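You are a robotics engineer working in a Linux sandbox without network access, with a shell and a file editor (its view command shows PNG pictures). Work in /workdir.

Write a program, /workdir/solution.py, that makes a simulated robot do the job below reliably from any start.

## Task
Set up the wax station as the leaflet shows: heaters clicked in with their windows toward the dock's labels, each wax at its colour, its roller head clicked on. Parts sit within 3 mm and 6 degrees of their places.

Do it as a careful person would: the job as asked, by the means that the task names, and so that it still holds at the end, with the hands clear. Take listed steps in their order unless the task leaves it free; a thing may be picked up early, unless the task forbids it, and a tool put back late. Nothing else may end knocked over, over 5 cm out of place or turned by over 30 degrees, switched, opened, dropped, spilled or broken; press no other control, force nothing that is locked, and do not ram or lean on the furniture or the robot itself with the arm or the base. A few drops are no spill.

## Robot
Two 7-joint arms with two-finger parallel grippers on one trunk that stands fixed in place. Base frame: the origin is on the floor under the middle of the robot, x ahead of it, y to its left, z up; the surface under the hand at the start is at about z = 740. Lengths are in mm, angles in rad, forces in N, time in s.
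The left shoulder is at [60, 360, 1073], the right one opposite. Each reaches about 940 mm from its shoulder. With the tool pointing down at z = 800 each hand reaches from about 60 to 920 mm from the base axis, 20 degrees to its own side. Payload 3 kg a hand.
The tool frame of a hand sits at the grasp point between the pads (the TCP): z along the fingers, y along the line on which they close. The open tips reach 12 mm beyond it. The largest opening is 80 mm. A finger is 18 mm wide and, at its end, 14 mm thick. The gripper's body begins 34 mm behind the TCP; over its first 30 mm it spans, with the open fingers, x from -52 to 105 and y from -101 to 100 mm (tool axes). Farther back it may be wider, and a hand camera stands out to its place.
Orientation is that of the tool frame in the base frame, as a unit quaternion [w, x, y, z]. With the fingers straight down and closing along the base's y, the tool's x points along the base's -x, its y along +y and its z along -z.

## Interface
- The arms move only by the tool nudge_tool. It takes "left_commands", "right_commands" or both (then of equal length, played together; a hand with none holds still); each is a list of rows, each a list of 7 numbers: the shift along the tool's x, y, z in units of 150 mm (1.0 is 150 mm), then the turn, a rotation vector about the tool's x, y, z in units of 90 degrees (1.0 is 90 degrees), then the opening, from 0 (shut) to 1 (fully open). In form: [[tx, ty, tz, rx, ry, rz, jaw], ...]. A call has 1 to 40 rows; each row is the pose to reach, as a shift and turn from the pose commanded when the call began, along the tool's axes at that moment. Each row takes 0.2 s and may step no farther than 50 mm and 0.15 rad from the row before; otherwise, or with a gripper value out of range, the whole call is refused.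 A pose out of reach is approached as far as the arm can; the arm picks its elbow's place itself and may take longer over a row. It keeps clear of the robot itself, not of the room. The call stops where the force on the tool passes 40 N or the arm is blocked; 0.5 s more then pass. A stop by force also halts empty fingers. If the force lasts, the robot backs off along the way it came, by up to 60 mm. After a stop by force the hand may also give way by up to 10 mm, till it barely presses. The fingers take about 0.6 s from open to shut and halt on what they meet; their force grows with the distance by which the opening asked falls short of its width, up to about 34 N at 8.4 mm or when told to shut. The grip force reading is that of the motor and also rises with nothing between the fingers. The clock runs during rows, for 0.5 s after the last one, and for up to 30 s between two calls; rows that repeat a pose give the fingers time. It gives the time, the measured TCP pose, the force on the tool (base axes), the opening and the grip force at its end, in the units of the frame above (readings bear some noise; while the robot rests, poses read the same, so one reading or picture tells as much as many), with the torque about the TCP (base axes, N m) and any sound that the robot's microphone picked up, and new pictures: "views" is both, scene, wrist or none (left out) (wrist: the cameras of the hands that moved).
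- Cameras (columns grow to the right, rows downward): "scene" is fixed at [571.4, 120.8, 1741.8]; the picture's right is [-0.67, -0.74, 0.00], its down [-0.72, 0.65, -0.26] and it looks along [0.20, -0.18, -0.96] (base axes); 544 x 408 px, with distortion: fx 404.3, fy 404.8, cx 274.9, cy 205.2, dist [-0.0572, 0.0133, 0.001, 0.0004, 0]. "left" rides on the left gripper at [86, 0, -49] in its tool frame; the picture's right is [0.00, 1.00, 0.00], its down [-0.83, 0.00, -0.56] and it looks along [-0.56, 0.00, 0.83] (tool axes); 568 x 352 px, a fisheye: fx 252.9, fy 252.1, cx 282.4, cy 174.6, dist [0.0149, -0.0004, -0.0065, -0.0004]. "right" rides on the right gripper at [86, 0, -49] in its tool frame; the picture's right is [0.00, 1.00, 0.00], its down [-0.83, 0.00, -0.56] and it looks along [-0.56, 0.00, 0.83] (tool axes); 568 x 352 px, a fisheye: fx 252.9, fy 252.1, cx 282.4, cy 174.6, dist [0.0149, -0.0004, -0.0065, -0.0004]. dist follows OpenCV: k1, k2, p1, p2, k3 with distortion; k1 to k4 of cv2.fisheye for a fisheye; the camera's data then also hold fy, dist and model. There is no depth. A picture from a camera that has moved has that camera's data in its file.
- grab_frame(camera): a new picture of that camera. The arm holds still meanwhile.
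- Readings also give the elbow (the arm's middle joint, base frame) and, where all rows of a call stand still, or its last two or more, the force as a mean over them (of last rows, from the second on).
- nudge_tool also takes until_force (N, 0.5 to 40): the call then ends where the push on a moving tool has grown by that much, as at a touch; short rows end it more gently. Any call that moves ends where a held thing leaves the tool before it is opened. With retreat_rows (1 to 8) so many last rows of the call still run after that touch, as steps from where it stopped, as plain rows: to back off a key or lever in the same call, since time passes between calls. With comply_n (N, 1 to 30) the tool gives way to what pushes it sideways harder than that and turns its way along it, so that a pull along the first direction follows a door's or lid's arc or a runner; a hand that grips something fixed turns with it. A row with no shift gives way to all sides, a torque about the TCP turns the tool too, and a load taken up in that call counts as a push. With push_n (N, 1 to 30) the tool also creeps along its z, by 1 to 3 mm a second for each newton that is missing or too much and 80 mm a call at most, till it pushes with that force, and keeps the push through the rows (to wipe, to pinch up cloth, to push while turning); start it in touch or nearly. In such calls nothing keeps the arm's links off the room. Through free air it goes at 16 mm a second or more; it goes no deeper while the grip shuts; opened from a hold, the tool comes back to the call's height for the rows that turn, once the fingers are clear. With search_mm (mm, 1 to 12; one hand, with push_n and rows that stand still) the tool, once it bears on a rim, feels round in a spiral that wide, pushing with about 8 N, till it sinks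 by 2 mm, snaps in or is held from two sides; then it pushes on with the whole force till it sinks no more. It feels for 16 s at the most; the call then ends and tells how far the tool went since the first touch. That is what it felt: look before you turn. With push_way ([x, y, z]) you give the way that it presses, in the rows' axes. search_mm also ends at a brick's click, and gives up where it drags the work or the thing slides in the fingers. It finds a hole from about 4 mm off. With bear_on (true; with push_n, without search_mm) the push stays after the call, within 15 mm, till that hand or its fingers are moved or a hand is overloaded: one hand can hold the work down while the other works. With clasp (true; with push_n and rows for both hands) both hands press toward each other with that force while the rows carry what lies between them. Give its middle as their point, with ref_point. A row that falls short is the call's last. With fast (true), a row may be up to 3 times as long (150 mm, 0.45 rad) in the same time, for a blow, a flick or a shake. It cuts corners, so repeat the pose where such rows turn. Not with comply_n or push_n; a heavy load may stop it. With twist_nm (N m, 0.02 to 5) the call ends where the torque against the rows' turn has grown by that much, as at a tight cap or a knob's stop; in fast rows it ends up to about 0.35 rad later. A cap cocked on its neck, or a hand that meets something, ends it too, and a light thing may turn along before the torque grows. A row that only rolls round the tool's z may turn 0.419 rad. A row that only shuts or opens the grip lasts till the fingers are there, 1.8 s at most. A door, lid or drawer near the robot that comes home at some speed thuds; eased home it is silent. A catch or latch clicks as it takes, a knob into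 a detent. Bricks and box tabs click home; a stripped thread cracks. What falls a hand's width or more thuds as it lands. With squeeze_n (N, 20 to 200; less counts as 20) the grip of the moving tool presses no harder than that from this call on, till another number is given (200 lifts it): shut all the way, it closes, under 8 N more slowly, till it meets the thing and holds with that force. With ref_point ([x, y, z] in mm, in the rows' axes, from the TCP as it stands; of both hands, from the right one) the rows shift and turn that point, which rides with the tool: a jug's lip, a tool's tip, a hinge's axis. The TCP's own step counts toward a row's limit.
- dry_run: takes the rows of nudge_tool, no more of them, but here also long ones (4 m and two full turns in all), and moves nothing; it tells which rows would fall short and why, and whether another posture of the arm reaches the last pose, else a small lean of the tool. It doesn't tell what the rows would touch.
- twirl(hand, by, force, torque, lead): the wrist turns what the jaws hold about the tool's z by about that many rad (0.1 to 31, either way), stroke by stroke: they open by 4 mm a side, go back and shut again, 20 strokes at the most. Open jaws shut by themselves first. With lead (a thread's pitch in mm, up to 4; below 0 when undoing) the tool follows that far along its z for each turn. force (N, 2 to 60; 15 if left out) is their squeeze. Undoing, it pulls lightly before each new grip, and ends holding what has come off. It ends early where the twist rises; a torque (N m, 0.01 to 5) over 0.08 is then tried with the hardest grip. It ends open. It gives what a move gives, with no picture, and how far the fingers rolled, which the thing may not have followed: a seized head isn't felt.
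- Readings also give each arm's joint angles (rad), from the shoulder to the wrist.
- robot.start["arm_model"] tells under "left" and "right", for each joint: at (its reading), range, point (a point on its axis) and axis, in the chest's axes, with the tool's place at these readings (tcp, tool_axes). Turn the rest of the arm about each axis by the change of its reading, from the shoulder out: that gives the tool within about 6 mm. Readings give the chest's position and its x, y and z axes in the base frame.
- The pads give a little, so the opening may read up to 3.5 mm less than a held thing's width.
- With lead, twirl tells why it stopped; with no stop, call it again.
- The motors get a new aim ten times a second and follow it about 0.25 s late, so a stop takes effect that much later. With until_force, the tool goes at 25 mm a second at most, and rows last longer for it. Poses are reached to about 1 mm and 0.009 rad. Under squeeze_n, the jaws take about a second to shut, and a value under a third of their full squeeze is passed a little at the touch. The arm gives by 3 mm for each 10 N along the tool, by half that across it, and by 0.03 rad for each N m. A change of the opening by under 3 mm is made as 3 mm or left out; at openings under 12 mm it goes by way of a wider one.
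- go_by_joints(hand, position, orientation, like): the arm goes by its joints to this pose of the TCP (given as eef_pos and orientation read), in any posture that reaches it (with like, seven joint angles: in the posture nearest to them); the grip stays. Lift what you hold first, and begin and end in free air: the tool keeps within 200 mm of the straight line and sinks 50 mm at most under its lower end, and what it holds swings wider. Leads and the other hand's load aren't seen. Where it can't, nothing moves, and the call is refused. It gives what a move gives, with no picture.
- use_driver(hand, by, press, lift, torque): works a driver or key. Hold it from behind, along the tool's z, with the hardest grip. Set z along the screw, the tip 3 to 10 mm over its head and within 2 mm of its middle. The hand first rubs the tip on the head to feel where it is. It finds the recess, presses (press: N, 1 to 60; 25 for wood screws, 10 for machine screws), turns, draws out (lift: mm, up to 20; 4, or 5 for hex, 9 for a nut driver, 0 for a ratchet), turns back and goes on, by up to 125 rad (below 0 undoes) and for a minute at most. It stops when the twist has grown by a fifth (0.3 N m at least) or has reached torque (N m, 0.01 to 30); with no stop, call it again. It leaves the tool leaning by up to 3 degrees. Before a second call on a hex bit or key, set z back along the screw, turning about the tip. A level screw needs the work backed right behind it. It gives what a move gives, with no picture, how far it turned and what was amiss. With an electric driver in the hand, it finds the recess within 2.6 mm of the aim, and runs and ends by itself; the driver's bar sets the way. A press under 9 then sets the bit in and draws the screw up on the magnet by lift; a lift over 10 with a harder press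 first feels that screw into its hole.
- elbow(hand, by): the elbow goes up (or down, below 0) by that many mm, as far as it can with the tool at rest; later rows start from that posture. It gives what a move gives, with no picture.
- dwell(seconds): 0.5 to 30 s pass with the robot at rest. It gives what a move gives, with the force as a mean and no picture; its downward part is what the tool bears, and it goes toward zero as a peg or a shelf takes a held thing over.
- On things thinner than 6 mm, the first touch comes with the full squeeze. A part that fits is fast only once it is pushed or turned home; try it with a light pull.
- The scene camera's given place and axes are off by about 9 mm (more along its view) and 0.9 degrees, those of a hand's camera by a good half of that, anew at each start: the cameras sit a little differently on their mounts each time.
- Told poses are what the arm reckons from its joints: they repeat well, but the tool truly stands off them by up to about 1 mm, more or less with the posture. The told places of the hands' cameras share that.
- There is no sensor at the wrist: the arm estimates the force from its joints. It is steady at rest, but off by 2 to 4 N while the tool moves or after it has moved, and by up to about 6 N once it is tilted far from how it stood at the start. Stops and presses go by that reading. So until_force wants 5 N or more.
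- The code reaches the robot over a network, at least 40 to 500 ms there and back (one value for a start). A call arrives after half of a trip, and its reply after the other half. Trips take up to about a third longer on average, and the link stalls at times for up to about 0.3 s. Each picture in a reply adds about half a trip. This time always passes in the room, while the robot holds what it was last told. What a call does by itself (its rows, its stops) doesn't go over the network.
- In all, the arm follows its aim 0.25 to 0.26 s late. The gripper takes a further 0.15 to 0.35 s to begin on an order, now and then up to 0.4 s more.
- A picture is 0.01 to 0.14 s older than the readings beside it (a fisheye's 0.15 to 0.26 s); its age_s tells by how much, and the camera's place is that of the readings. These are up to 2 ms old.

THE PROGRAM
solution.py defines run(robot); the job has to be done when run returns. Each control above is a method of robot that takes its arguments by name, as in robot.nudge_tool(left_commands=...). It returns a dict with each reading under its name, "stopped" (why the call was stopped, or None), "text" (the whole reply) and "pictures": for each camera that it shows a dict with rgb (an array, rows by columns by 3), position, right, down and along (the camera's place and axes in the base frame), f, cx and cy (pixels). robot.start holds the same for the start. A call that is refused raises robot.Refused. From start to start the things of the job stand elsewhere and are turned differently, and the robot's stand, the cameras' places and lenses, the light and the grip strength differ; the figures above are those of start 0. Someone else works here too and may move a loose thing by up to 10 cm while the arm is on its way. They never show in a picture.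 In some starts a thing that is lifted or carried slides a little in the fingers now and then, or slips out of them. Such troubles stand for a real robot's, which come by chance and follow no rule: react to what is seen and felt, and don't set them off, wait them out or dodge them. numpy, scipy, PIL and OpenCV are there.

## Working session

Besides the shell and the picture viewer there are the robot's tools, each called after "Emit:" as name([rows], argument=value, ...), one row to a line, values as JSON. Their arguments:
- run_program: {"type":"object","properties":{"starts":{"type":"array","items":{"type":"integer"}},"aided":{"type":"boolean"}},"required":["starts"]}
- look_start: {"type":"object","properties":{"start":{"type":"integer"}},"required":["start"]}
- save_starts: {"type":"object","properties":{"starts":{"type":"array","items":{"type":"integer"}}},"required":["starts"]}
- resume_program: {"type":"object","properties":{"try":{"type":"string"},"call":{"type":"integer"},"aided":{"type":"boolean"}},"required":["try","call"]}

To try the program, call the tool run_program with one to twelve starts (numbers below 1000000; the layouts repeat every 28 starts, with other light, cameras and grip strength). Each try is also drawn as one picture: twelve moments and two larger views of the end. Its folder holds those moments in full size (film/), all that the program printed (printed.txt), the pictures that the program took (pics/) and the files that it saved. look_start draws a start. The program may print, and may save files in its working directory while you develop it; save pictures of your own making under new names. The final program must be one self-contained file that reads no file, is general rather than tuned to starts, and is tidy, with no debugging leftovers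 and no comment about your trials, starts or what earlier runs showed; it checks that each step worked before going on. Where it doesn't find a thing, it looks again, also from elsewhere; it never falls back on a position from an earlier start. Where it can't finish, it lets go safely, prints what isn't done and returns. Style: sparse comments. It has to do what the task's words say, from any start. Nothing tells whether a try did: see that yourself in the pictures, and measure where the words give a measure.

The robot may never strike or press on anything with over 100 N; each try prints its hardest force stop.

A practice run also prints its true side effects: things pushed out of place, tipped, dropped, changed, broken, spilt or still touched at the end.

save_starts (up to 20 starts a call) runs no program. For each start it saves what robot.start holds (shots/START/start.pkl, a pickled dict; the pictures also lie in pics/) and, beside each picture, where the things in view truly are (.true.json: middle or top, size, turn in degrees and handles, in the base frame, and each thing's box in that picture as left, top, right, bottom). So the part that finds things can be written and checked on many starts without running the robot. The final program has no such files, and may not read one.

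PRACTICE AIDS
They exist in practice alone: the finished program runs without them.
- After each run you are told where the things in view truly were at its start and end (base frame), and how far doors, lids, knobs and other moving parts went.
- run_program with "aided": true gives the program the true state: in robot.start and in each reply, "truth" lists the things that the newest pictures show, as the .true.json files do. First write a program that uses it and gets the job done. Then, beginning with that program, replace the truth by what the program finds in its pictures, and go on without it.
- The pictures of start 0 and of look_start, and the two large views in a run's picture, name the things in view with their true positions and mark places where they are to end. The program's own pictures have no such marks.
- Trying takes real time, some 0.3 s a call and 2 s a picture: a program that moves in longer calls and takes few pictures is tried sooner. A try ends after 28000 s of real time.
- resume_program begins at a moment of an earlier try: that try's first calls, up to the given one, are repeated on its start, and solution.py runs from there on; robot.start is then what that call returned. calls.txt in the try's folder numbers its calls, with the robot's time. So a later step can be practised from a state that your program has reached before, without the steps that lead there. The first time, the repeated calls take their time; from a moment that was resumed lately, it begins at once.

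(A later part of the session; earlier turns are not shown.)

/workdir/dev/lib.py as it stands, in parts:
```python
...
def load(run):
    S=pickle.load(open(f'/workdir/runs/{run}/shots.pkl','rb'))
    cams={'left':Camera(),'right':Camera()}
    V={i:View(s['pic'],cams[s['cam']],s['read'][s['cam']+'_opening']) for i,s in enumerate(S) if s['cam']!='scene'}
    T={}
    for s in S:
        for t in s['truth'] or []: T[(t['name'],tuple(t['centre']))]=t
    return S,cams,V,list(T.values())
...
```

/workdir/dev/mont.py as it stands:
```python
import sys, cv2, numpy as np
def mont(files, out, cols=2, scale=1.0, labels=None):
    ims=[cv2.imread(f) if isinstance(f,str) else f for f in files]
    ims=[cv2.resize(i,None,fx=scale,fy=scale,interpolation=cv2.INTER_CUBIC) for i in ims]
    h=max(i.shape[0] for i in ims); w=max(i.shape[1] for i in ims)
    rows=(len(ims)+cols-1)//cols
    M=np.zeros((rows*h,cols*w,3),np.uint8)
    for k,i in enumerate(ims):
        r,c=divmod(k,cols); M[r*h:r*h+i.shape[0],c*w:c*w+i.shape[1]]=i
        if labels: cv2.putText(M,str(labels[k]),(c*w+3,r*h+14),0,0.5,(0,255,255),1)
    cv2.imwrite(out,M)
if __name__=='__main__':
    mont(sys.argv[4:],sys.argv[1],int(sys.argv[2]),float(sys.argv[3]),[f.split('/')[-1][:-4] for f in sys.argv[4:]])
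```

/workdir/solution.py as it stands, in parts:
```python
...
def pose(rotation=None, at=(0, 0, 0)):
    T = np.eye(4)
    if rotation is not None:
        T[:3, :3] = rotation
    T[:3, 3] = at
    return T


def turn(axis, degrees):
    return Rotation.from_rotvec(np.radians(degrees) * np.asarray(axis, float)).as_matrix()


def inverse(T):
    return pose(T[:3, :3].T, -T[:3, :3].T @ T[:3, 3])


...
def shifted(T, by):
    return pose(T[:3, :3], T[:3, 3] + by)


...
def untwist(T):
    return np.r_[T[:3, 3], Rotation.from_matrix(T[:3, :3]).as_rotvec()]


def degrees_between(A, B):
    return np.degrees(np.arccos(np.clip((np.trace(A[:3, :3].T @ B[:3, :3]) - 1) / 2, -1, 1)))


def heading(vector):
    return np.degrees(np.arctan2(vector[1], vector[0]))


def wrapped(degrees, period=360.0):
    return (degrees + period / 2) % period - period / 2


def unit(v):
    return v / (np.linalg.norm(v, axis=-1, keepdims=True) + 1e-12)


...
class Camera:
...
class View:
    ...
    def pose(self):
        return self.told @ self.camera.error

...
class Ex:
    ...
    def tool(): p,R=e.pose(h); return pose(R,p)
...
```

```bash
cd /workdir; cat dev/src/20_vision.py; cat dev/lib.py; cat dev/explib.py; cat dev/e4.py
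```

```text
# ---------------------------------------------------------------- pictures

MOUNT = pose(np.c_[Y, turn(Y, -34.2) @ -X, turn(Y, -34.2) @ Z], (86, 0, -49))

# For each colour, the mix of R, G and B that rises on entering it.
TINTS = {
    "green": (-0.8, 1.6, -0.8), "pink": (1.3, -1.2, -0.1), "yellow": (0.8, 0.3, -1.1),
    "blue": (-1.2, 0.1, 1.1), "purple": (0.7, -1.7, 1.0), "white": (0.3, 0.3, 0.4),
    "shade": (-0.33, -0.34, -0.33), "clear": (0.6, 0.7, 0.7), "red": (1.3, -0.8, -0.5),
}


class Camera:
    def __init__(self):
        self.error = np.eye(4)
        self.gain = np.ones(3, np.float32)


class View:
    def __init__(self, picture, camera, opening):
        self.camera, self.opening = camera, opening
        self.rgb = picture["rgb"].astype(np.float32)
        self.smooth = cv2.GaussianBlur(self.rgb, (0, 0), 0.7)
        axes = np.c_[picture["right"], picture["down"], picture["along"]]
        self.told = pose(Rotation.from_matrix(axes).as_matrix(), picture["position"])
        self.tool = self.told @ inverse(MOUNT)
        self.focal = np.array([picture["f"], picture["fy"]])
        self.centre = np.array([picture["cx"], picture["cy"]])
        self.dist = np.array(picture["dist"])
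        self.maps = {}

    @property
    def pose(self):
        return self.told @ self.camera.error

    def bend(self, angle):
        return angle * np.polyval(np.r_[self.dist[::-1], 1], angle * angle)

    def project(self, points):
        T = self.pose
        c = (points - T[:3, 3]) @ T[:3, :3]
        r = np.hypot(c[..., 0], c[..., 1]) + 1e-9
        scale = self.bend(np.minimum(np.arctan2(r, c[..., 2]), 1.5)) / r
        return self.centre + self.focal * c[..., :2] * scale[..., None]

    def rays(self, pixels):
        q = (np.asarray(pixels, float) - self.centre) / self.focal
        r = np.linalg.norm(q, axis=-1, keepdims=True) + 1e-9
        angle = r
        for _ in range(4):
            angle = angle - (self.bend(angle) - r)
        return np.concatenate([q / r * np.sin(angle), np.cos(angle)], -1) @ self.pose[:3, :3].T

    def on_level(self, pixels, z):
        eye, rays = self.pose[:3, 3], self.rays(pixels)
        return eye + rays * ((z - eye[2]) / np.minimum(rays[..., 2:], -1e-3))

    def clear_mask(self):
        """Pixels within the lens's circle that the hand itself doesn't cover."""
        key = self.camera.error.tobytes()
        if self.maps.get("key") != key:
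            mask = np.zeros(self.rgb.shape[:2], np.uint8)
            cv2.circle(mask, tuple(self.centre.astype(int).tolist()), 272, 1, -1)
            for corners in hand_outline(self.opening):
                between = (corners[:, None] + corners[None]).reshape(-1, 3) / 2
                pixels = self.project(apply(self.tool, between)).round().astype(np.int32)
                cv2.fillConvexPoly(mask, cv2.convexHull(pixels), 0)
            mask[:3] = mask[-3:] = 0
            self.maps.update(key=key, mask=mask)
        return self.maps["mask"]

    def shows(self, pixels):
        return sample(self.clear_mask(), pixels, cv2.INTER_NEAREST) > 0


def sample(image, pixels, how=cv2.INTER_LINEAR):
    flat = np.asarray(pixels, np.float32).reshape(-1, 2)
    if not len(flat):
        return np.zeros(pixels.shape[:-1] + image.shape[2:], image.dtype)
    padded = np.resize(flat, (-(-len(flat) // 256), 256, 2))
    values = cv2.remap(image, padded, None, how, borderValue=0)
    return values.reshape((-1,) + image.shape[2:])[:len(flat)].reshape(
        pixels.shape[:-1] + image.shape[2:])


def hand_outline(opening):
    """What the hand's camera sees of the hand, as convex pieces in the tool frame."""
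    pieces = [box_corners((-25, y, -45), (25, y + 20, -32)) for y in range(-100, 100, 20)]
    for side in (-1, 1):
        for low, high in (((-10, 0, -8), (10, 16, 13)), ((-11, 4, -22), (11, 23, -6)),
                          ((-12, 6, -36), (12, 29, -20))):
            pieces.append((box_corners(low, high) + Y * opening / 2) * (1, side, 1))
    return pieces


# ---------------------------------------------------------------- fitting shapes to edges

def along_outline(points, eye, spacing):
    """Evenly spaced points on a closed outline, as seen from the eye, and their tangents."""
    ends = np.roll(points, -1, 0)
    seen = np.linalg.norm(unit(ends - eye) - unit(points - eye), axis=1)
    total = np.r_[0, np.cumsum(seen)]
    stops = np.arange(spacing / 2, total[-1], spacing)
    k = np.searchsorted(total, stops, "right") - 1
    share = ((stops - total[k]) / seen[k])[:, None]
    return points[k] + share * (ends[k] - points[k]), unit(ends[k] - points[k])


def outline(shape, eye, spacing):
    """A shape's visible edges: points, outward normals, tints and weights, in its own frame."""
    found = []
    for solid in shape.solids:
        inner = solid.corners.mean(0)
        look = unit(inner - eye)
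        across = unit(np.cross(look, (0.31, 0.89, 0.33)))
        rays = solid.corners - eye
        flat = rays @ np.c_[across, np.cross(look, across)] / np.maximum(rays @ look, 1)[:, None]
        hull = cv2.convexHull(flat.astype(np.float32), returnPoints=False)[:, 0]
        found.append((solid, inner, *along_outline(solid.corners[hull], eye, spacing)))
    for mark in shape.marks:
        inner = mark.points.mean(0)
        if unit(eye - inner) @ mark.normal > 0.2:
            found.append((mark, inner, *along_outline(mark.points, eye, spacing)))
    edges = []
    for source, inner, points, tangents in found:
        keep = np.ones(len(points), bool)
        for solid in shape.solids:
            if solid is not source:
                enter, leave = solid.span(eye, points)
                merges = isinstance(source, Solid) and solid.colour == source.colour
                keep &= (enter >= leave) | ((enter > 0.99) & (not merges))
        normals = unit(np.cross(tangents, points - eye))
        normals *= np.sign(np.sum(normals * (points - inner), 1))[:, None]
        rest = np.tile(np.r_[TINTS[source.colour], source.weight], (len(points), 1))
        edges.append(np.c_[points, normals, rest][keep])
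    edges = np.vstack(edges)
    return edges[:, :3], edges[:, 3:6], edges[:, 6:9], edges[:, 9]


def hidden(eye, points, things, margin=1.0):
    """Which points the things, each (shape, pose), hide from the eye."""
    covered = np.zeros(len(points), bool)
    for shape, T in things:
        if shape.kind == "cover":
            continue
        back = inverse(T)
        start, rays = apply(back, eye), (points - eye) @ back[:3, :3].T + 1e-9
        a, b = (shape.low - margin - start) / rays, (shape.high + margin - start) / rays
        enter, leave = np.minimum(a, b).max(1), np.maximum(a, b).min(1)
        slack = (2 + 2 * margin) / np.linalg.norm(rays, axis=1)
        covered |= (enter < leave) & (leave > 0) & (enter < 1 - slack)
    return covered


class Edges:
    """Where a picture shows the edges of posed shapes, as offsets along the edges' normals."""

    def __init__(self, view, group, reach, others=()):
        eye = view.pose[:3, 3]
        columns = []
        for k, (shape, T) in enumerate(group):
            points, normals, tints, weights = outline(shape, apply(inverse(T), eye), 0.01)
            points, normals = apply(T, points), normals @ T[:3, :3].T
            keep = ~hidden(eye, points, [*group[:k], *group[k + 1:], *others])
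            columns.append(np.c_[points, normals, tints, weights][keep])
        table = np.vstack(columns)
        pixels = view.project(table[:, :3])
        step = view.project(table[:, :3] + table[:, 3:6]) - pixels
        keep = view.shows(pixels + 2 * unit(step)) & view.shows(pixels - 2 * unit(step))
        table, self.pixels, step = table[keep], pixels[keep], step[keep]
        self.points, self.normals, self.trust = table[:, :3], table[:, 3:6], table[:, 9]
        self.scale, self.way = np.linalg.norm(step, axis=1), unit(step)
        self.offset, self.strength = self.search(view, table[:, 6:9], reach)

    def search(self, view, tints, reach):
        stops = np.arange(-reach - 1.5, reach + 1.51, 0.5)
        lines = self.pixels[:, None] + stops[:, None] * self.way[:, None]
        side = 1.2 * self.way[:, None, ::-1] * (1, -1)
        colours = sum(sample(view.smooth, lines + k * side) for k in (-1, 0, 1)) / 3
        fall = (colours[:, :-4] - colours[:, 4:]) * view.camera.gain
        stops = stops[2:-2]
        size = np.linalg.norm(fall, axis=2)
        strength = np.maximum(np.einsum("nsc,nc->ns", fall, tints), 0) + 0.15 * size
        a, b, c = strength[:, :-2], strength[:, 1:-1], strength[:, 2:]
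        stops = stops[1:-1]
        peaks = (b >= a) & (b > c) & view.shows(lines[:, 3:-3])
        merit = np.where(peaks, b * np.exp(-0.7 * (stops / reach) ** 2), 0)
        rows, best = np.arange(len(merit)), merit.argmax(1)
        a, b, c = a[rows, best], b[rows, best], c[rows, best]
        offset = stops[best] + 0.25 * np.clip((a - c) / np.minimum(a - 2 * b + c, -1e-6), -1, 1)
        return offset, np.where(peaks[rows, best], b, 0)

    def firmness(self):
        return self.trust * np.clip((self.strength - 5) / 15, 0, 1)


def fit(group, views, frame, slack, reaches=(10, 6, 4, 3, 2, 2), others=()):
    """Moves a rigid group of (shape, pose) onto the edges in the views.

    slack tells how far it may shift (mm) along and turn (degrees) about the axes of frame.
    Gives the motion, the share of its edges that were found and the motion's information matrix.
    """
    prior = np.diag(np.r_[slack[:3], np.radians(slack[3:])] ** -2.0)
    change, motion, information, support = np.zeros(6), np.eye(4), prior, 0.0
    for reach in reaches:
        moved = [(shape, motion @ T) for shape, T in group]
        seen = [Edges(view, moved, reach, others) for view in views]
        points, normals, scale, offset, firm, trust = (np.concatenate(column) for column in zip(*[
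            (e.points, e.normals, e.scale, e.offset, e.firmness(), e.trust) for e in seen]))
        if len(points) < 8:
            return motion, 0.0, prior
        origin = apply(motion, frame[:3, 3])
        J = np.c_[normals @ frame[:3, :3], np.cross(points - origin, normals) @ frame[:3, :3]]
        J *= scale[:, None]
        step = np.zeros(6)
        for width in reach * np.array([0.8, 0.5, 0.35, 0.25]):
            weight = firm / (1 + ((offset - J @ step) / width) ** 2) ** 2 / (0.5 + width) ** 2
            information = J.T @ (J * weight[:, None]) + prior
            step = np.linalg.solve(information, J.T @ (weight * offset) - prior @ change)
        change = change + step
        motion = frame @ twist(change) @ inverse(frame)
        support = np.sum(firm * np.exp(-((offset - J @ step) / 1.2) ** 2)) / np.sum(trust)
    return motion, support, information


def calibrate(views, dock):
    """Finds the dock's pose and the hand cameras' mounting errors from many views of the dock."""
    cameras = list(dict.fromkeys(view.camera for view in views))
    wobble = np.diag(np.r_[[0.4] * 3, [0.0012] * 3] ** 2)
    for reaches in ((18, 12, 8, 5, 3), (5, 3, 2, 2)):
        sights = []
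        for view in views:
            frame = shifted(dock, Z * DOCK_TOP)
            motion, support, information = fit([(DOCK, dock)], [view], frame,
                                               (15, 15, 15, 2, 2, 4), reaches)
            if support > 0.4:
                root = np.linalg.inv(np.linalg.cholesky(np.linalg.inv(information) + wobble))
                sights.append((view, inverse(view.pose) @ motion @ frame, root))

        def misses(x):
            top = shifted(dock, Z * DOCK_TOP) @ twist(x[:6])
            errors = x[6:].reshape(-1, 6)
            rows = [x[:6] / (50, 50, 10, 0.001, 0.001, 0.1),
                    (errors / (5, 5, 5, 0.008, 0.008, 0.008)).ravel()]
            for view, seen, root in sights:
                error = twist(errors[cameras.index(view.camera)])
                rows.append(root @ untwist(inverse(top) @ view.told @ error @ seen))
            return np.concatenate(rows)

        x = np.zeros(6 + 6 * len(cameras))
        x = least_squares(misses, x, loss="soft_l1", f_scale=2.0, x_scale="jac").x
        top = shifted(dock, Z * DOCK_TOP) @ twist(x[:6])
        dock = pose(turn(Z, heading(top[:3, 0])), top[:3, 3] - Z * DOCK_TOP)
        for camera, error in zip(cameras, x[6:].reshape(-1, 6)):
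            camera.error = twist(error)
    return dock, [view for view, _, _ in sights]
import glob, pickle, json, sys, time
for _f in sorted(glob.glob('/workdir/dev/src/*.py')): exec(compile(open(_f).read(),_f,'exec'))
np.set_printoptions(precision=2,suppress=True,linewidth=200)
sys.path.insert(0,'/workdir/dev')
from mont import mont
def shape_of(n):
    if 'dock' in n: return DOCK
    if 'heater' in n: return HEATER
    if 'cover' in n: return COVER
    if 'bottle' in n: return BOTTLE
    if 'tray' in n: return TRAY
    for c,w in WAXES.items():
        if w+' wax' in n: return WAX[c]
        if c+' roller' in n: return HEAD[c]
def load(run):
    S=pickle.load(open(f'/workdir/runs/{run}/shots.pkl','rb'))
    cams={'left':Camera(),'right':Camera()}
    V={i:View(s['pic'],cams[s['cam']],s['read'][s['cam']+'_opening']) for i,s in enumerate(S) if s['cam']!='scene'}
    T={}
    for s in S:
        for t in s['truth'] or []: T[(t['name'],tuple(t['centre']))]=t
    return S,cams,V,list(T.values())
def true_pose(t):
    sh=shape_of(t['name']); R=turn(Z,t['yaw'])
    return pose(R,np.array(t['centre'])-Z*t['size'][2]/2)
def draw(view,group,sc=3,reach=3,others=(),crop=None,found=True):
    im=cv2.resize(view.rgb[...,::-1].astype(np.uint8),None,fx=sc,fy=sc,interpolation=cv2.INTER_CUBIC)
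    m=cv2.resize(view.clear_mask(),None,fx=sc,fy=sc,interpolation=cv2.INTER_NEAREST)
    cv2.drawContours(im,cv2.findContours(m,cv2.RETR_LIST,cv2.CHAIN_APPROX_NONE)[0],-1,(255,255,0),1)
    e=Edges(view,group,reach,others)
    for p,w,o,f in zip(e.pixels,e.way,e.offset,e.firmness()):
        a=(p+0.5)*sc-0.5; b=(p+w*o+0.5)*sc-0.5
        if found and f>0.1: cv2.line(im,tuple((a*16).astype(int)),tuple((b*16).astype(int)),(0,255,255),1,cv2.LINE_AA,4)
        cv2.circle(im,tuple((a*16).astype(int)),12,(0,0,255),-1,cv2.LINE_AA,4)
    if crop and len(e.pixels):
        c=(e.pixels.min(0)+e.pixels.max(0))/2*sc; x0=int(np.clip(c[0]-crop[0]/2,0,im.shape[1]-crop[0])); y0=int(np.clip(c[1]-crop[1]/2,0,im.shape[0]-crop[1]))
        im=im[y0:y0+crop[1],x0:x0+crop[0]]
    return im
import numpy as np, cv2, pickle
from scipy.spatial.transform import Rotation as Rot

def quat_to_mat(q): return Rot.from_quat([q[1],q[2],q[3],q[0]]).as_matrix()
def mat_to_quat(R):
    x,y,z,w=Rot.from_matrix(R).as_quat(); return [float(w),float(x),float(y),float(z)]
DOWN=np.diag([-1.,1.,-1.])
def Rz(d): return Rot.from_euler('z',d,degrees=True).as_matrix()
def Ry(d): return Rot.from_euler('y',d,degrees=True).as_matrix()
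def Rx(d): return Rot.from_euler('x',d,degrees=True).as_matrix()
CAM=np.array([86.,0,-49]); 
class Ex:
    def __init__(s,robot):
        s.r=robot; s.last=robot.start; s.jaw={'left':robot.start['left_opening']/80,'right':robot.start['right_opening']/80}; s.shots=[]
    def pose(s,h): return np.array(s.last[h+'_eef_pos']),quat_to_mat(s.last[h+'_orientation'])
    def move(s,h,p,R=None,jaw=None,step=40,turn=0.14,**kw):
        for it in range(4):
            p0,R0=s.pose(h)
            if R is None: R=R0
            d=R0.T@(np.array(p,float)-p0); w=Rot.from_matrix(R0.T@R).as_rotvec()
            n=int(max(1,np.ceil(np.linalg.norm(d)/step),np.ceil(np.linalg.norm(w)/turn)))
            if jaw is not None: s.jaw[h]=jaw/80
            rows=[list(map(float,np.r_[d*k/n/150,w*k/n/(np.pi/2),min(1,s.jaw[h])])) for k in range(1,min(n,40)+1)]
            s.last=s.r.nudge_tool(**{h+'_commands':rows},**kw)
            if n<=40: break
        p1,R1=s.pose(h)
        print('move',h,np.round(p,1),'err',np.round(p1-p,1),'rot %.3f'%np.linalg.norm(Rot.from_matrix(R1.T@R).as_rotvec()),'stop',s.last['stopped'],'F',s.last[h+'_contact_force'],'open',s.last[h+'_opening'],'q',s.last[h+'_joint angles'])
        return s.last
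    def shot(s,c):
        r=s.r.grab_frame(camera=c)
        s.shots.append(dict(cam=c,pic=r['pictures'][c],truth=r.get('truth'),read={k:v for k,v in s.last.items() if k not in('pictures','text','truth','arm_model')}))
        return r
    def save(s): pickle.dump(s.shots,open('shots.pkl','wb'))
def run(robot):
    np.set_printoptions(precision=2,suppress=True,linewidth=200)
    e=Ex(robot); h='left'; e.jaw[h]=0
    def show(tag):
        r=e.last; print(tag,r['clock'],r[h+'_eef_pos'],r[h+'_contact_force'],r[h+'_opening'],r['stopped'],{k:v for k,v in r.items() if not k.startswith(('left_','right_','chest','left joints')) and k not in('text','pictures','truth','clock','stopped','arm_model')})
    def tool(): p,R=e.pose(h); return pose(R,p)
    def to(T,**k): e.move(h,T[:3,3],T[:3,:3],**k); show('  ')
    def tr(): print([(t['centre'],t['tilt']) for t in e.shot('scene')['truth'] if 'roll-on' in t['name']])
    show('start')
    for f in (10,20,29):
        e.last=robot.nudge_tool(left_commands=[[0,0,0,0,0,0,0]]*8,push_n=f,push_way=list(map(float,tool()[:3,:3].T@-Z))); show(f'push {f}'); tr()
    to(shifted(tool(),Z*4),step=1,until_force=8); tr()
    to(shifted(tool(),Z*4),step=1,until_force=8); tr()
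    to(tool(),jaw=70); tr()
    to(shifted(tool(),Z*40)); tr()
    to(tool(),jaw=42)
    to(shifted(tool(),-Z*35),step=4,until_force=8); tr()
    for f in (10,20,29):
        e.last=robot.nudge_tool(left_commands=[[0,0,0,0,0,0,42/80]]*8,push_n=f,push_way=list(map(float,tool()[:3,:3].T@-Z))); show(f'push {f}'); tr()
    to(shifted(tool(),Z*40)); tr()
```

View /workdir/start0/pics/000_scene.png

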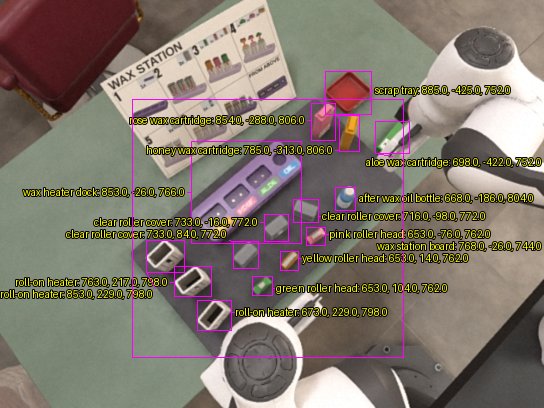

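```bash
cd /workdir; ls view | head -80; ls runs/005_start11 runs/005_start11/pics | head -60; cat dev/e2.py; python3 -c "
import json
print(json.dumps(json.load(open('shots/11/pics/000_scene.true.json')))[:3500])" ; ls shots/11 shots/11/pics
```

```text
a.png
b.png
c.png
runs/005_start11:
calls.txt
film
film.png
pics
printed.txt
shots.pkl
solution.py

runs/005_start11/pics:
000_left.json
000_left.png
000_right.json
000_right.png
000_scene.json
000_scene.png
003_scene.json
003_scene.png
005_left.json
005_left.png
007_left.json
007_left.png
010_left.json
010_left.png
012_left.json
012_left.png
014_left.json
014_left.png
017_left.json
017_left.png
019_left.json
019_left.png
021_left.json
021_left.png
024_left.json
024_left.png
026_left.json
026_left.png
028_left.json
028_left.png
030_left.json
030_left.png
033_left.json
033_left.png
035_left.json
035_left.png
037_left.json
037_left.png
039_left.json
039_left.png
042_left.json
042_left.png
045_left.json
045_left.png
048_left.json
048_left.png
053_left.json
053_left.png
058_right.json
058_right.png
def run(robot):
    import io, contextlib
    e=Ex(robot)
    T=[t for t in robot.start['truth']] if isinstance(robot.start['truth'],list) else robot.start['truth']
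    def find(n): return sorted([np.array(t['centre']) for t in T if n in t['name']],key=lambda c:c[0])
    D=find('dock')[0]
    def v(h,p,R):
        with contextlib.redirect_stdout(io.StringIO()): e.move(h,p,R,views='none')
        e.shot(h)
    def g(h,p,R):
        with contextlib.redirect_stdout(io.StringIO()): e.move(h,p,R,views='none')
    g('right',[450,-420,1080],DOWN); g('left',[450,420,1080],DOWN)
    e.shot('scene')
    for h,s in (('left',1),('right',-1)):
        O=lambda az,t,roll: Rz(az)@Ry(-t)@Rz(roll*s)@DOWN
        y=D[1]
        v(h,[640,y+s*200,1000],O(0,0,0))
        v(h,[720,y+s*40,950],O(0,0,0))
        v(h,[760,y+s*40,910],O(0,5,0))
        v(h,[790,y+s*120,940],O(0,10,-60))
        v(h,[800,y+s*100,940],O(0,15,-110))
        v(h,[800,y+s*60,980],O(0,30,-179))
        v(h,[830,y+s*50,900],O(0,40,-179))
        v(h,[700,y+s*60,1020],O(0,34,-179))
        v(h,[700,y+s*260,1020],O(0,34,-179))
        if s>0:
            v(h,[660,y+255,880],O(0,40,-179))
            v(h,[740,y+255,890],O(0,40,-179))
            v(h,[650,y+130,900],O(0,40,-179))
            v(h,[650,y+130,800],O(0,40,-179))
            v(h,[650,y+40,800],O(0,40,-179))
            v(h,[730,y+110,830],O(0,40,-179))
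            v(h,[730,y+10,830],O(0,40,-179))
            v(h,[700,y+80,850],O(0,0,-179))
            g(h,[700,y+80,950],O(0,0,-179))
            v(h,[650,y+100,950],O(0,0,-90))
            v(h,[650,y+60,830],O(0,0,-90))
            g(h,[600,y+60,950],O(0,0,-90))
            g(h,[560,y+40,950],O(0,0,0))
            v(h,[610,y+40,800],O(0,25,0))
            g(h,[560,y+40,950],O(0,0,0))
        else:
            v(h,[840,y-262,900],O(0,40,-179))
            v(h,[670,y-160,900],O(0,40,-179))
            v(h,[680,y-330,920],O(0,30,-179))
            v(h,[640,y-40,920],O(0,30,-179))
            v(h,[650,y-40,840],O(0,40,-179))
            g(h,[640,y-40,950],O(0,30,-179))
            g(h,[600,y-160,1000],O(0,0,-90))
            g(h,[560,y-160,950],O(0,0,0))
            v(h,[580,y-160,850],O(0,30,0))
            g(h,[560,y-160,950],O(0,0,0))
        g(h,[450,s*420,1080],DOWN)
    e.save()
{"time_s": 0.0, "things": [{"name": "wax heater dock", "centre": [848.0, -45.0, 766.0], "size": [300.0, 100.0, 36.0], "yaw": -89.0, "tilt": 0, "foot_top_z": [748.0, 784.0], "box": [181, 147, 317, 225]}, {"name": "honey wax cartridge", "centre": [726.0, -410.0, 798.0], "size": [49.0, 24.0, 116.0], "yaw": -36.0, "tilt": 0, "foot_top_z": [740.0, 856.0], "box": [384, 265, 413, 294]}, {"name": "clear roller cover", "centre": [727.0, 63.0, 772.0], "size": [56.0, 31.0, 48.0], "yaw": -85.0, "tilt": 0, "foot_top_z": [748.0, 796.0], "box": [167, 202, 198, 228]}, {"name": "rose wax cartridge", "centre": [851.0, -307.0, 806.0], "size": [49.0, 24.0, 116.0], "yaw": -85.0, "tilt": 0, "foot_top_z": [748.0, 864.0], "box": [347, 195, 380, 230]}, {"name": "clear roller cover", "centre": [728.0, -52.0, 772.0], "size": [56.0, 31.0, 48.0], "yaw": 148.0, "tilt": 0, "foot_top_z": [748.0, 796.0], "box": [217, 215, 245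, 247]}, {"name": "aloe wax cartridge", "centre": [657.0, -458.0, 765.0], "size": [49.0, 24.0, 116.0], "yaw": 93.0, "tilt": 90, "foot_top_z": [740.0, 789.0], "box": [399, 317, 436, 342]}, {"name": "clear roller cover", "centre": [729.0, -137.0, 772.0], "size": [56.0, 31.0, 48.0], "yaw": -82.0, "tilt": 0, "foot_top_z": [748.0, 796.0], "box": [254, 231, 282, 256]}, {"name": "after wax oil bottle", "centre": [665.0, -207.0, 804.0], "size": [34.0, 34.0, 112.0], "yaw": -89.0, "tilt": 0, "foot_top_z": [748.0, 860.0], "box": [282, 264, 294, 279]}, {"name": "roll-on heater", "centre": [665.0, 208.0, 798.0], "size": [60.0, 36.0, 100.0], "yaw": -81.0, "tilt": 0, "foot_top_z": [748.0, 848.0], "box": [85, 194, 129, 232]}, {"name": "yellow roller head", "centre": [647.0, -7.0, 762.0], "size": [46.0, 22.0, 28.0], "yaw": -84.0, "tilt": 0, "foot_top_z": [748.0, 776.0], "box": [187, 253, 210, 269]}, {"name": "roll-on heater", "centre": [755.0, 197.0, 798.0], "size": [60.0, 36.0, 100.0], "yaw": -94.0, "tilt": 0, "foot_top_z": [748.0, 848.0], "box": [110, 158, 151, 201]}, {"name": "pink roller head", "centre": [648.0, -97.0, 762.0], "size": [46.0, 22.0, 28.0], "yaw": -97.0, "tilt": 0, "foot_top_z": [748.0, 776.0], "box": [226, 264, 247, 284]}, {"name": "roll-on heater", "centre": [845.0, 210.0, 798.0], "size": [60.0, 36.0, 100.0], "yaw": -86.0, "tilt": 0, "foot_top_z": [748.0, 848.0], "box": [124, 125, 163, 166]}, {"name": "green roller head", "centre": [646.0, 83.0, 762.0], "size": [46.0, 22.0, 28.0], "yaw": -89.0, "tilt": 0, "foot_top_z": [748.0, 776.0], "box": [149, 238, 173, 255]}]}
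shots/11:
pics
start.pkl

shots/11/pics:
000_left.json
000_left.png
000_left.true.json
000_right.json
000_right.png
000_right.true.json
000_scene.json
000_scene.png
000_scene.true.json
```

```bash
cd /workdir; cat dev/mont.py; cat > /tmp/v.py <<'E'
exec(open('/workdir/dev/lib.py').read())
S,cams,V,T=load('005_start11')
ims=[cv2.resize(V[i].rgb[...,::-1].astype(np.uint8),None,fx=1.5,fy=1.5,interpolation=cv2.INTER_CUBIC) for i in (1,8,9,28,29,32)]
cv2.imwrite('/workdir/view/a.png',np.vstack([np.hstack(ims[i:i+2]) for i in (0,2,4)]))
E
python3 /tmp/v.py
```

```text
import sys, cv2, numpy as np
def mont(files, out, cols=2, scale=1.0, labels=None):
    ims=[cv2.imread(f) if isinstance(f,str) else f for f in files]
    ims=[cv2.resize(i,None,fx=scale,fy=scale,interpolation=cv2.INTER_CUBIC) for i in ims]
    h=max(i.shape[0] for i in ims); w=max(i.shape[1] for i in ims)
    rows=(len(ims)+cols-1)//cols
    M=np.zeros((rows*h,cols*w,3),np.uint8)
    for k,i in enumerate(ims):
        r,c=divmod(k,cols); M[r*h:r*h+i.shape[0],c*w:c*w+i.shape[1]]=i
        if labels: cv2.putText(M,str(labels[k]),(c*w+3,r*h+14),0,0.5,(0,255,255),1)
    cv2.imwrite(out,M)
if __name__=='__main__':
    mont(sys.argv[4:],sys.argv[1],int(sys.argv[2]),float(sys.argv[3]),[f.split('/')[-1][:-4] for f in sys.argv[4:]])
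```

View /workdir/view/a.png

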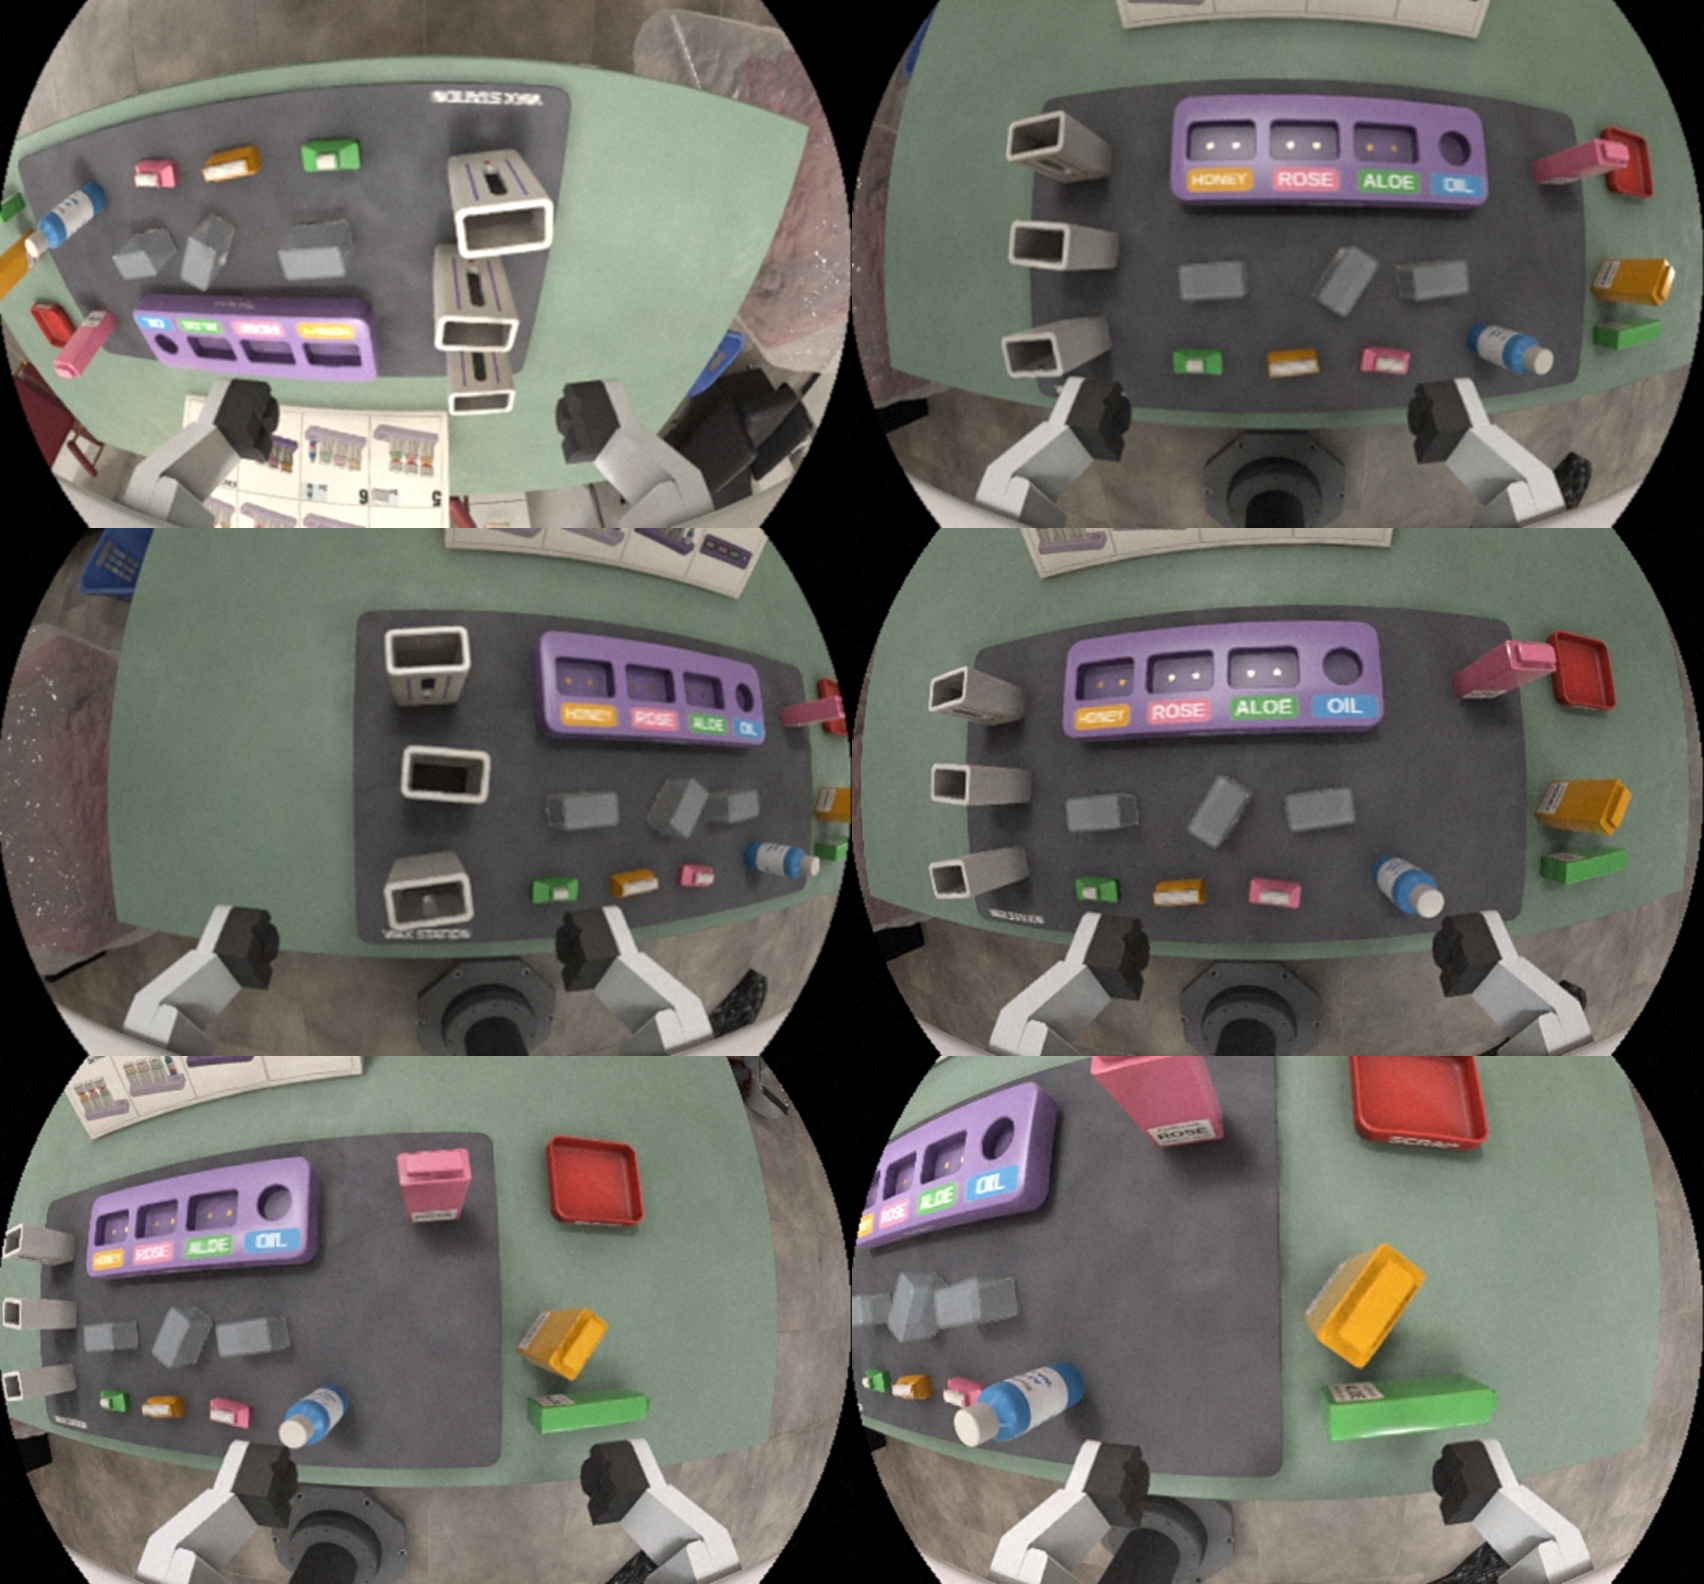

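```bash
cd /workdir; cat > dev/src/40_arm.py <<'E'


# ---------------------------------------------------------------- arms

DOWN = np.diag([-1.0, 1.0, -1.0])
OPEN = 80.0


class Setback(Exception):
    """A step didn't go as it should."""


def attitude(azimuth, tilt, spin):
    """Tool axes with the fingers tilted from straight down toward the azimuth."""
    return turn(Z, azimuth) @ turn(Y, -tilt) @ turn(Z, spin - azimuth) @ DOWN


def at_height(T, z):
    return shifted(T, Z * (z - T[2, 3]))


class Arm:
    def __init__(self, robot, name):
        self.robot, self.name, self.camera = robot, name, Camera()
        self.side = 1 if name == "left" else -1
        self.shoulder = np.array([60.0, 360.0 * self.side, 1073.0])
        self.rest = pose(attitude(0, 0, -120 * self.side), (450, 440 * self.side, 1080))
        self.take(robot.start)
        self.jaw = min(self.opening, OPEN)

    def take(self, reply):
        w, x, y, z = reply[self.name + "_orientation"]
        self.tool = pose(Rotation.from_quat([x, y, z, w]).as_matrix(), reply[self.name + "_eef_pos"])
        self.opening = reply[self.name + "_opening"]
        self.force = np.array(reply[self.name + "_contact_force"])
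        self.heard = str(reply.get("heard") or "")
        self.stopped = reply.get("stopped")

    def coordinates(self, T):
        """Position, swing of the fingers from straight down, and spin within the wrist's range."""
        swing = unit(np.cross(-Z, T[:3, 2])) * np.arccos(np.clip(-T[2, 2], -1, 1))
        spin = heading((Rotation.from_rotvec(-swing).as_matrix() @ T[:3, :3] @ DOWN)[:, 0])
        middle = heading(T[:3, 3] - 207 * T[:3, 2] - self.shoulder) - 45 * self.side
        return np.r_[T[:3, 3], swing, np.radians(middle + wrapped(spin - middle))]

    def between(self, start, end, step, angle=0.13):
        a, b = self.coordinates(start), self.coordinates(end)
        d = b - a
        count = int(max(np.linalg.norm(d[:3]) / step, np.linalg.norm(d[3:]) / angle)) + 1
        c = a + d * np.linspace(0, 1, count + 1)[1:, None]
        axes = Rotation.from_rotvec(c[:, 3:6]) * Rotation.from_rotvec(c[:, 6:] * Z)
        return [pose(R @ DOWN, at) for R, at in zip(axes.as_matrix(), c[:, :3])]

    def path(self, stops, step, angle=0.13):
        return [T for a, b in zip([self.tool, *stops], stops) for T in self.between(a, b, step, angle)]

    def rows(self, path):
        rows = [untwist(inverse(self.tool) @ T) / np.repeat((150, np.pi / 2), 3) for T in path]
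        return [[*row.tolist(), float(self.jaw / OPEN)] for row in rows]

    def reaches(self, stops):
        for step in range(100, 1000, 100):
            path = self.path(stops, step, step / 200)
            if len(path) <= 40:
                break
        try:
            reply = self.robot.dry_run(**{self.name + "_commands": self.rows(path)})
        except self.robot.Refused:
            return False
        return "every row is in reach" in reply

    def send(self, path, **options):
        rows = {self.name + "_commands": self.rows(path)}
        self.take(self.robot.nudge_tool(**rows, views="none", **options))

    def move(self, *stops, step=40, **options):
        """Goes through the stops. Tells whether nothing ended the move early."""
        stops = list(stops)
        while stops:
            path = []
            while stops:
                leg = self.between(path[-1] if path else self.tool, stops[0], step)
                for T in leg:
                    if len(path) == 40 or degrees_between(self.tool, T) > 150:
                        break
                    path.append(T)
                else:
                    stops.pop(0)
                    continue
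                break
            self.send(path, **options)
            if self.stopped:
                return False
        return True

    def off(self, T):
        return np.linalg.norm(T[:3, 3] - self.tool[:3, 3]), degrees_between(T, self.tool)

    def go(self, *stops, within=3.0, step=40):
        """Moves through free air and makes sure of arriving."""
        goal = stops[-1]
        for _ in range(4):
            if not self.move(*stops, step=step):
                raise Setback(f"the {self.name} arm was stopped: {self.stopped}")
            far, turned = self.off(goal)
            if far < within and turned < max(within / 2, 0.45):
                return
            stops = [goal]
        if far > 6 or turned > 4:
            raise Setback(f"the {self.name} arm fell short by {far:.0f} mm")

    def set_jaw(self, opening, **options):
        self.jaw = min(opening, OPEN)
        self.send([self.tool] * 3, **options)

    def look(self):
        picture = self.robot.grab_frame(camera=self.name)["pictures"][self.name]
        return View(picture, self.camera, self.opening)
E
cat > dev/collect.py <<'E'
def run(robot):
    import pickle
    np.set_printoptions(precision=2,suppress=True,linewidth=200)
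    shots=[]
    grab=robot.grab_frame
    arms={n:Arm(robot,n) for n in ('left','right')}
    def shot(a):
        r=robot.grab_frame(camera=a.name)
        shots.append(dict(cam=a.name,pic=r['pictures'][a.name],truth=r.get('truth'),read={a.name+'_opening':a.opening}))
    D=[np.array(t['centre']) for t in robot.start['truth'] if 'dock' in t['name']]
    D=D[0] if D else np.array([850,0,766.])
    for a in arms.values():
        a.go(pose(a.tool[:3,:3],a.rest[:3,3]),within=20)
    for a in arms.values():
        s=a.side
        P=[(-130,40,950,0,0),(-60,120,940,10,-60),(-50,100,940,15,-110),(-20,50,900,40,-180),(-150,60,1020,34,-180),(-150,250,1020,34,-180)]
        if s<0: P.append((-150,420,1020,34,-180))
        for dx,dy,z,t,sp in P:
            T=pose(attitude(0,t,sp*s),(D[0]+dx,D[1]+dy*s,z))
            ok=a.reaches([T])
            a.go(T,within=20); shot(a)
            print(a.name,ok,np.round(a.off(T),2))
        a.go(a.rest,within=20)
    pickle.dump(shots,open('shots.pkl','wb'))
E
cat dev/src/*.py dev/collect.py > solution.py
```

```text
(no output)
```

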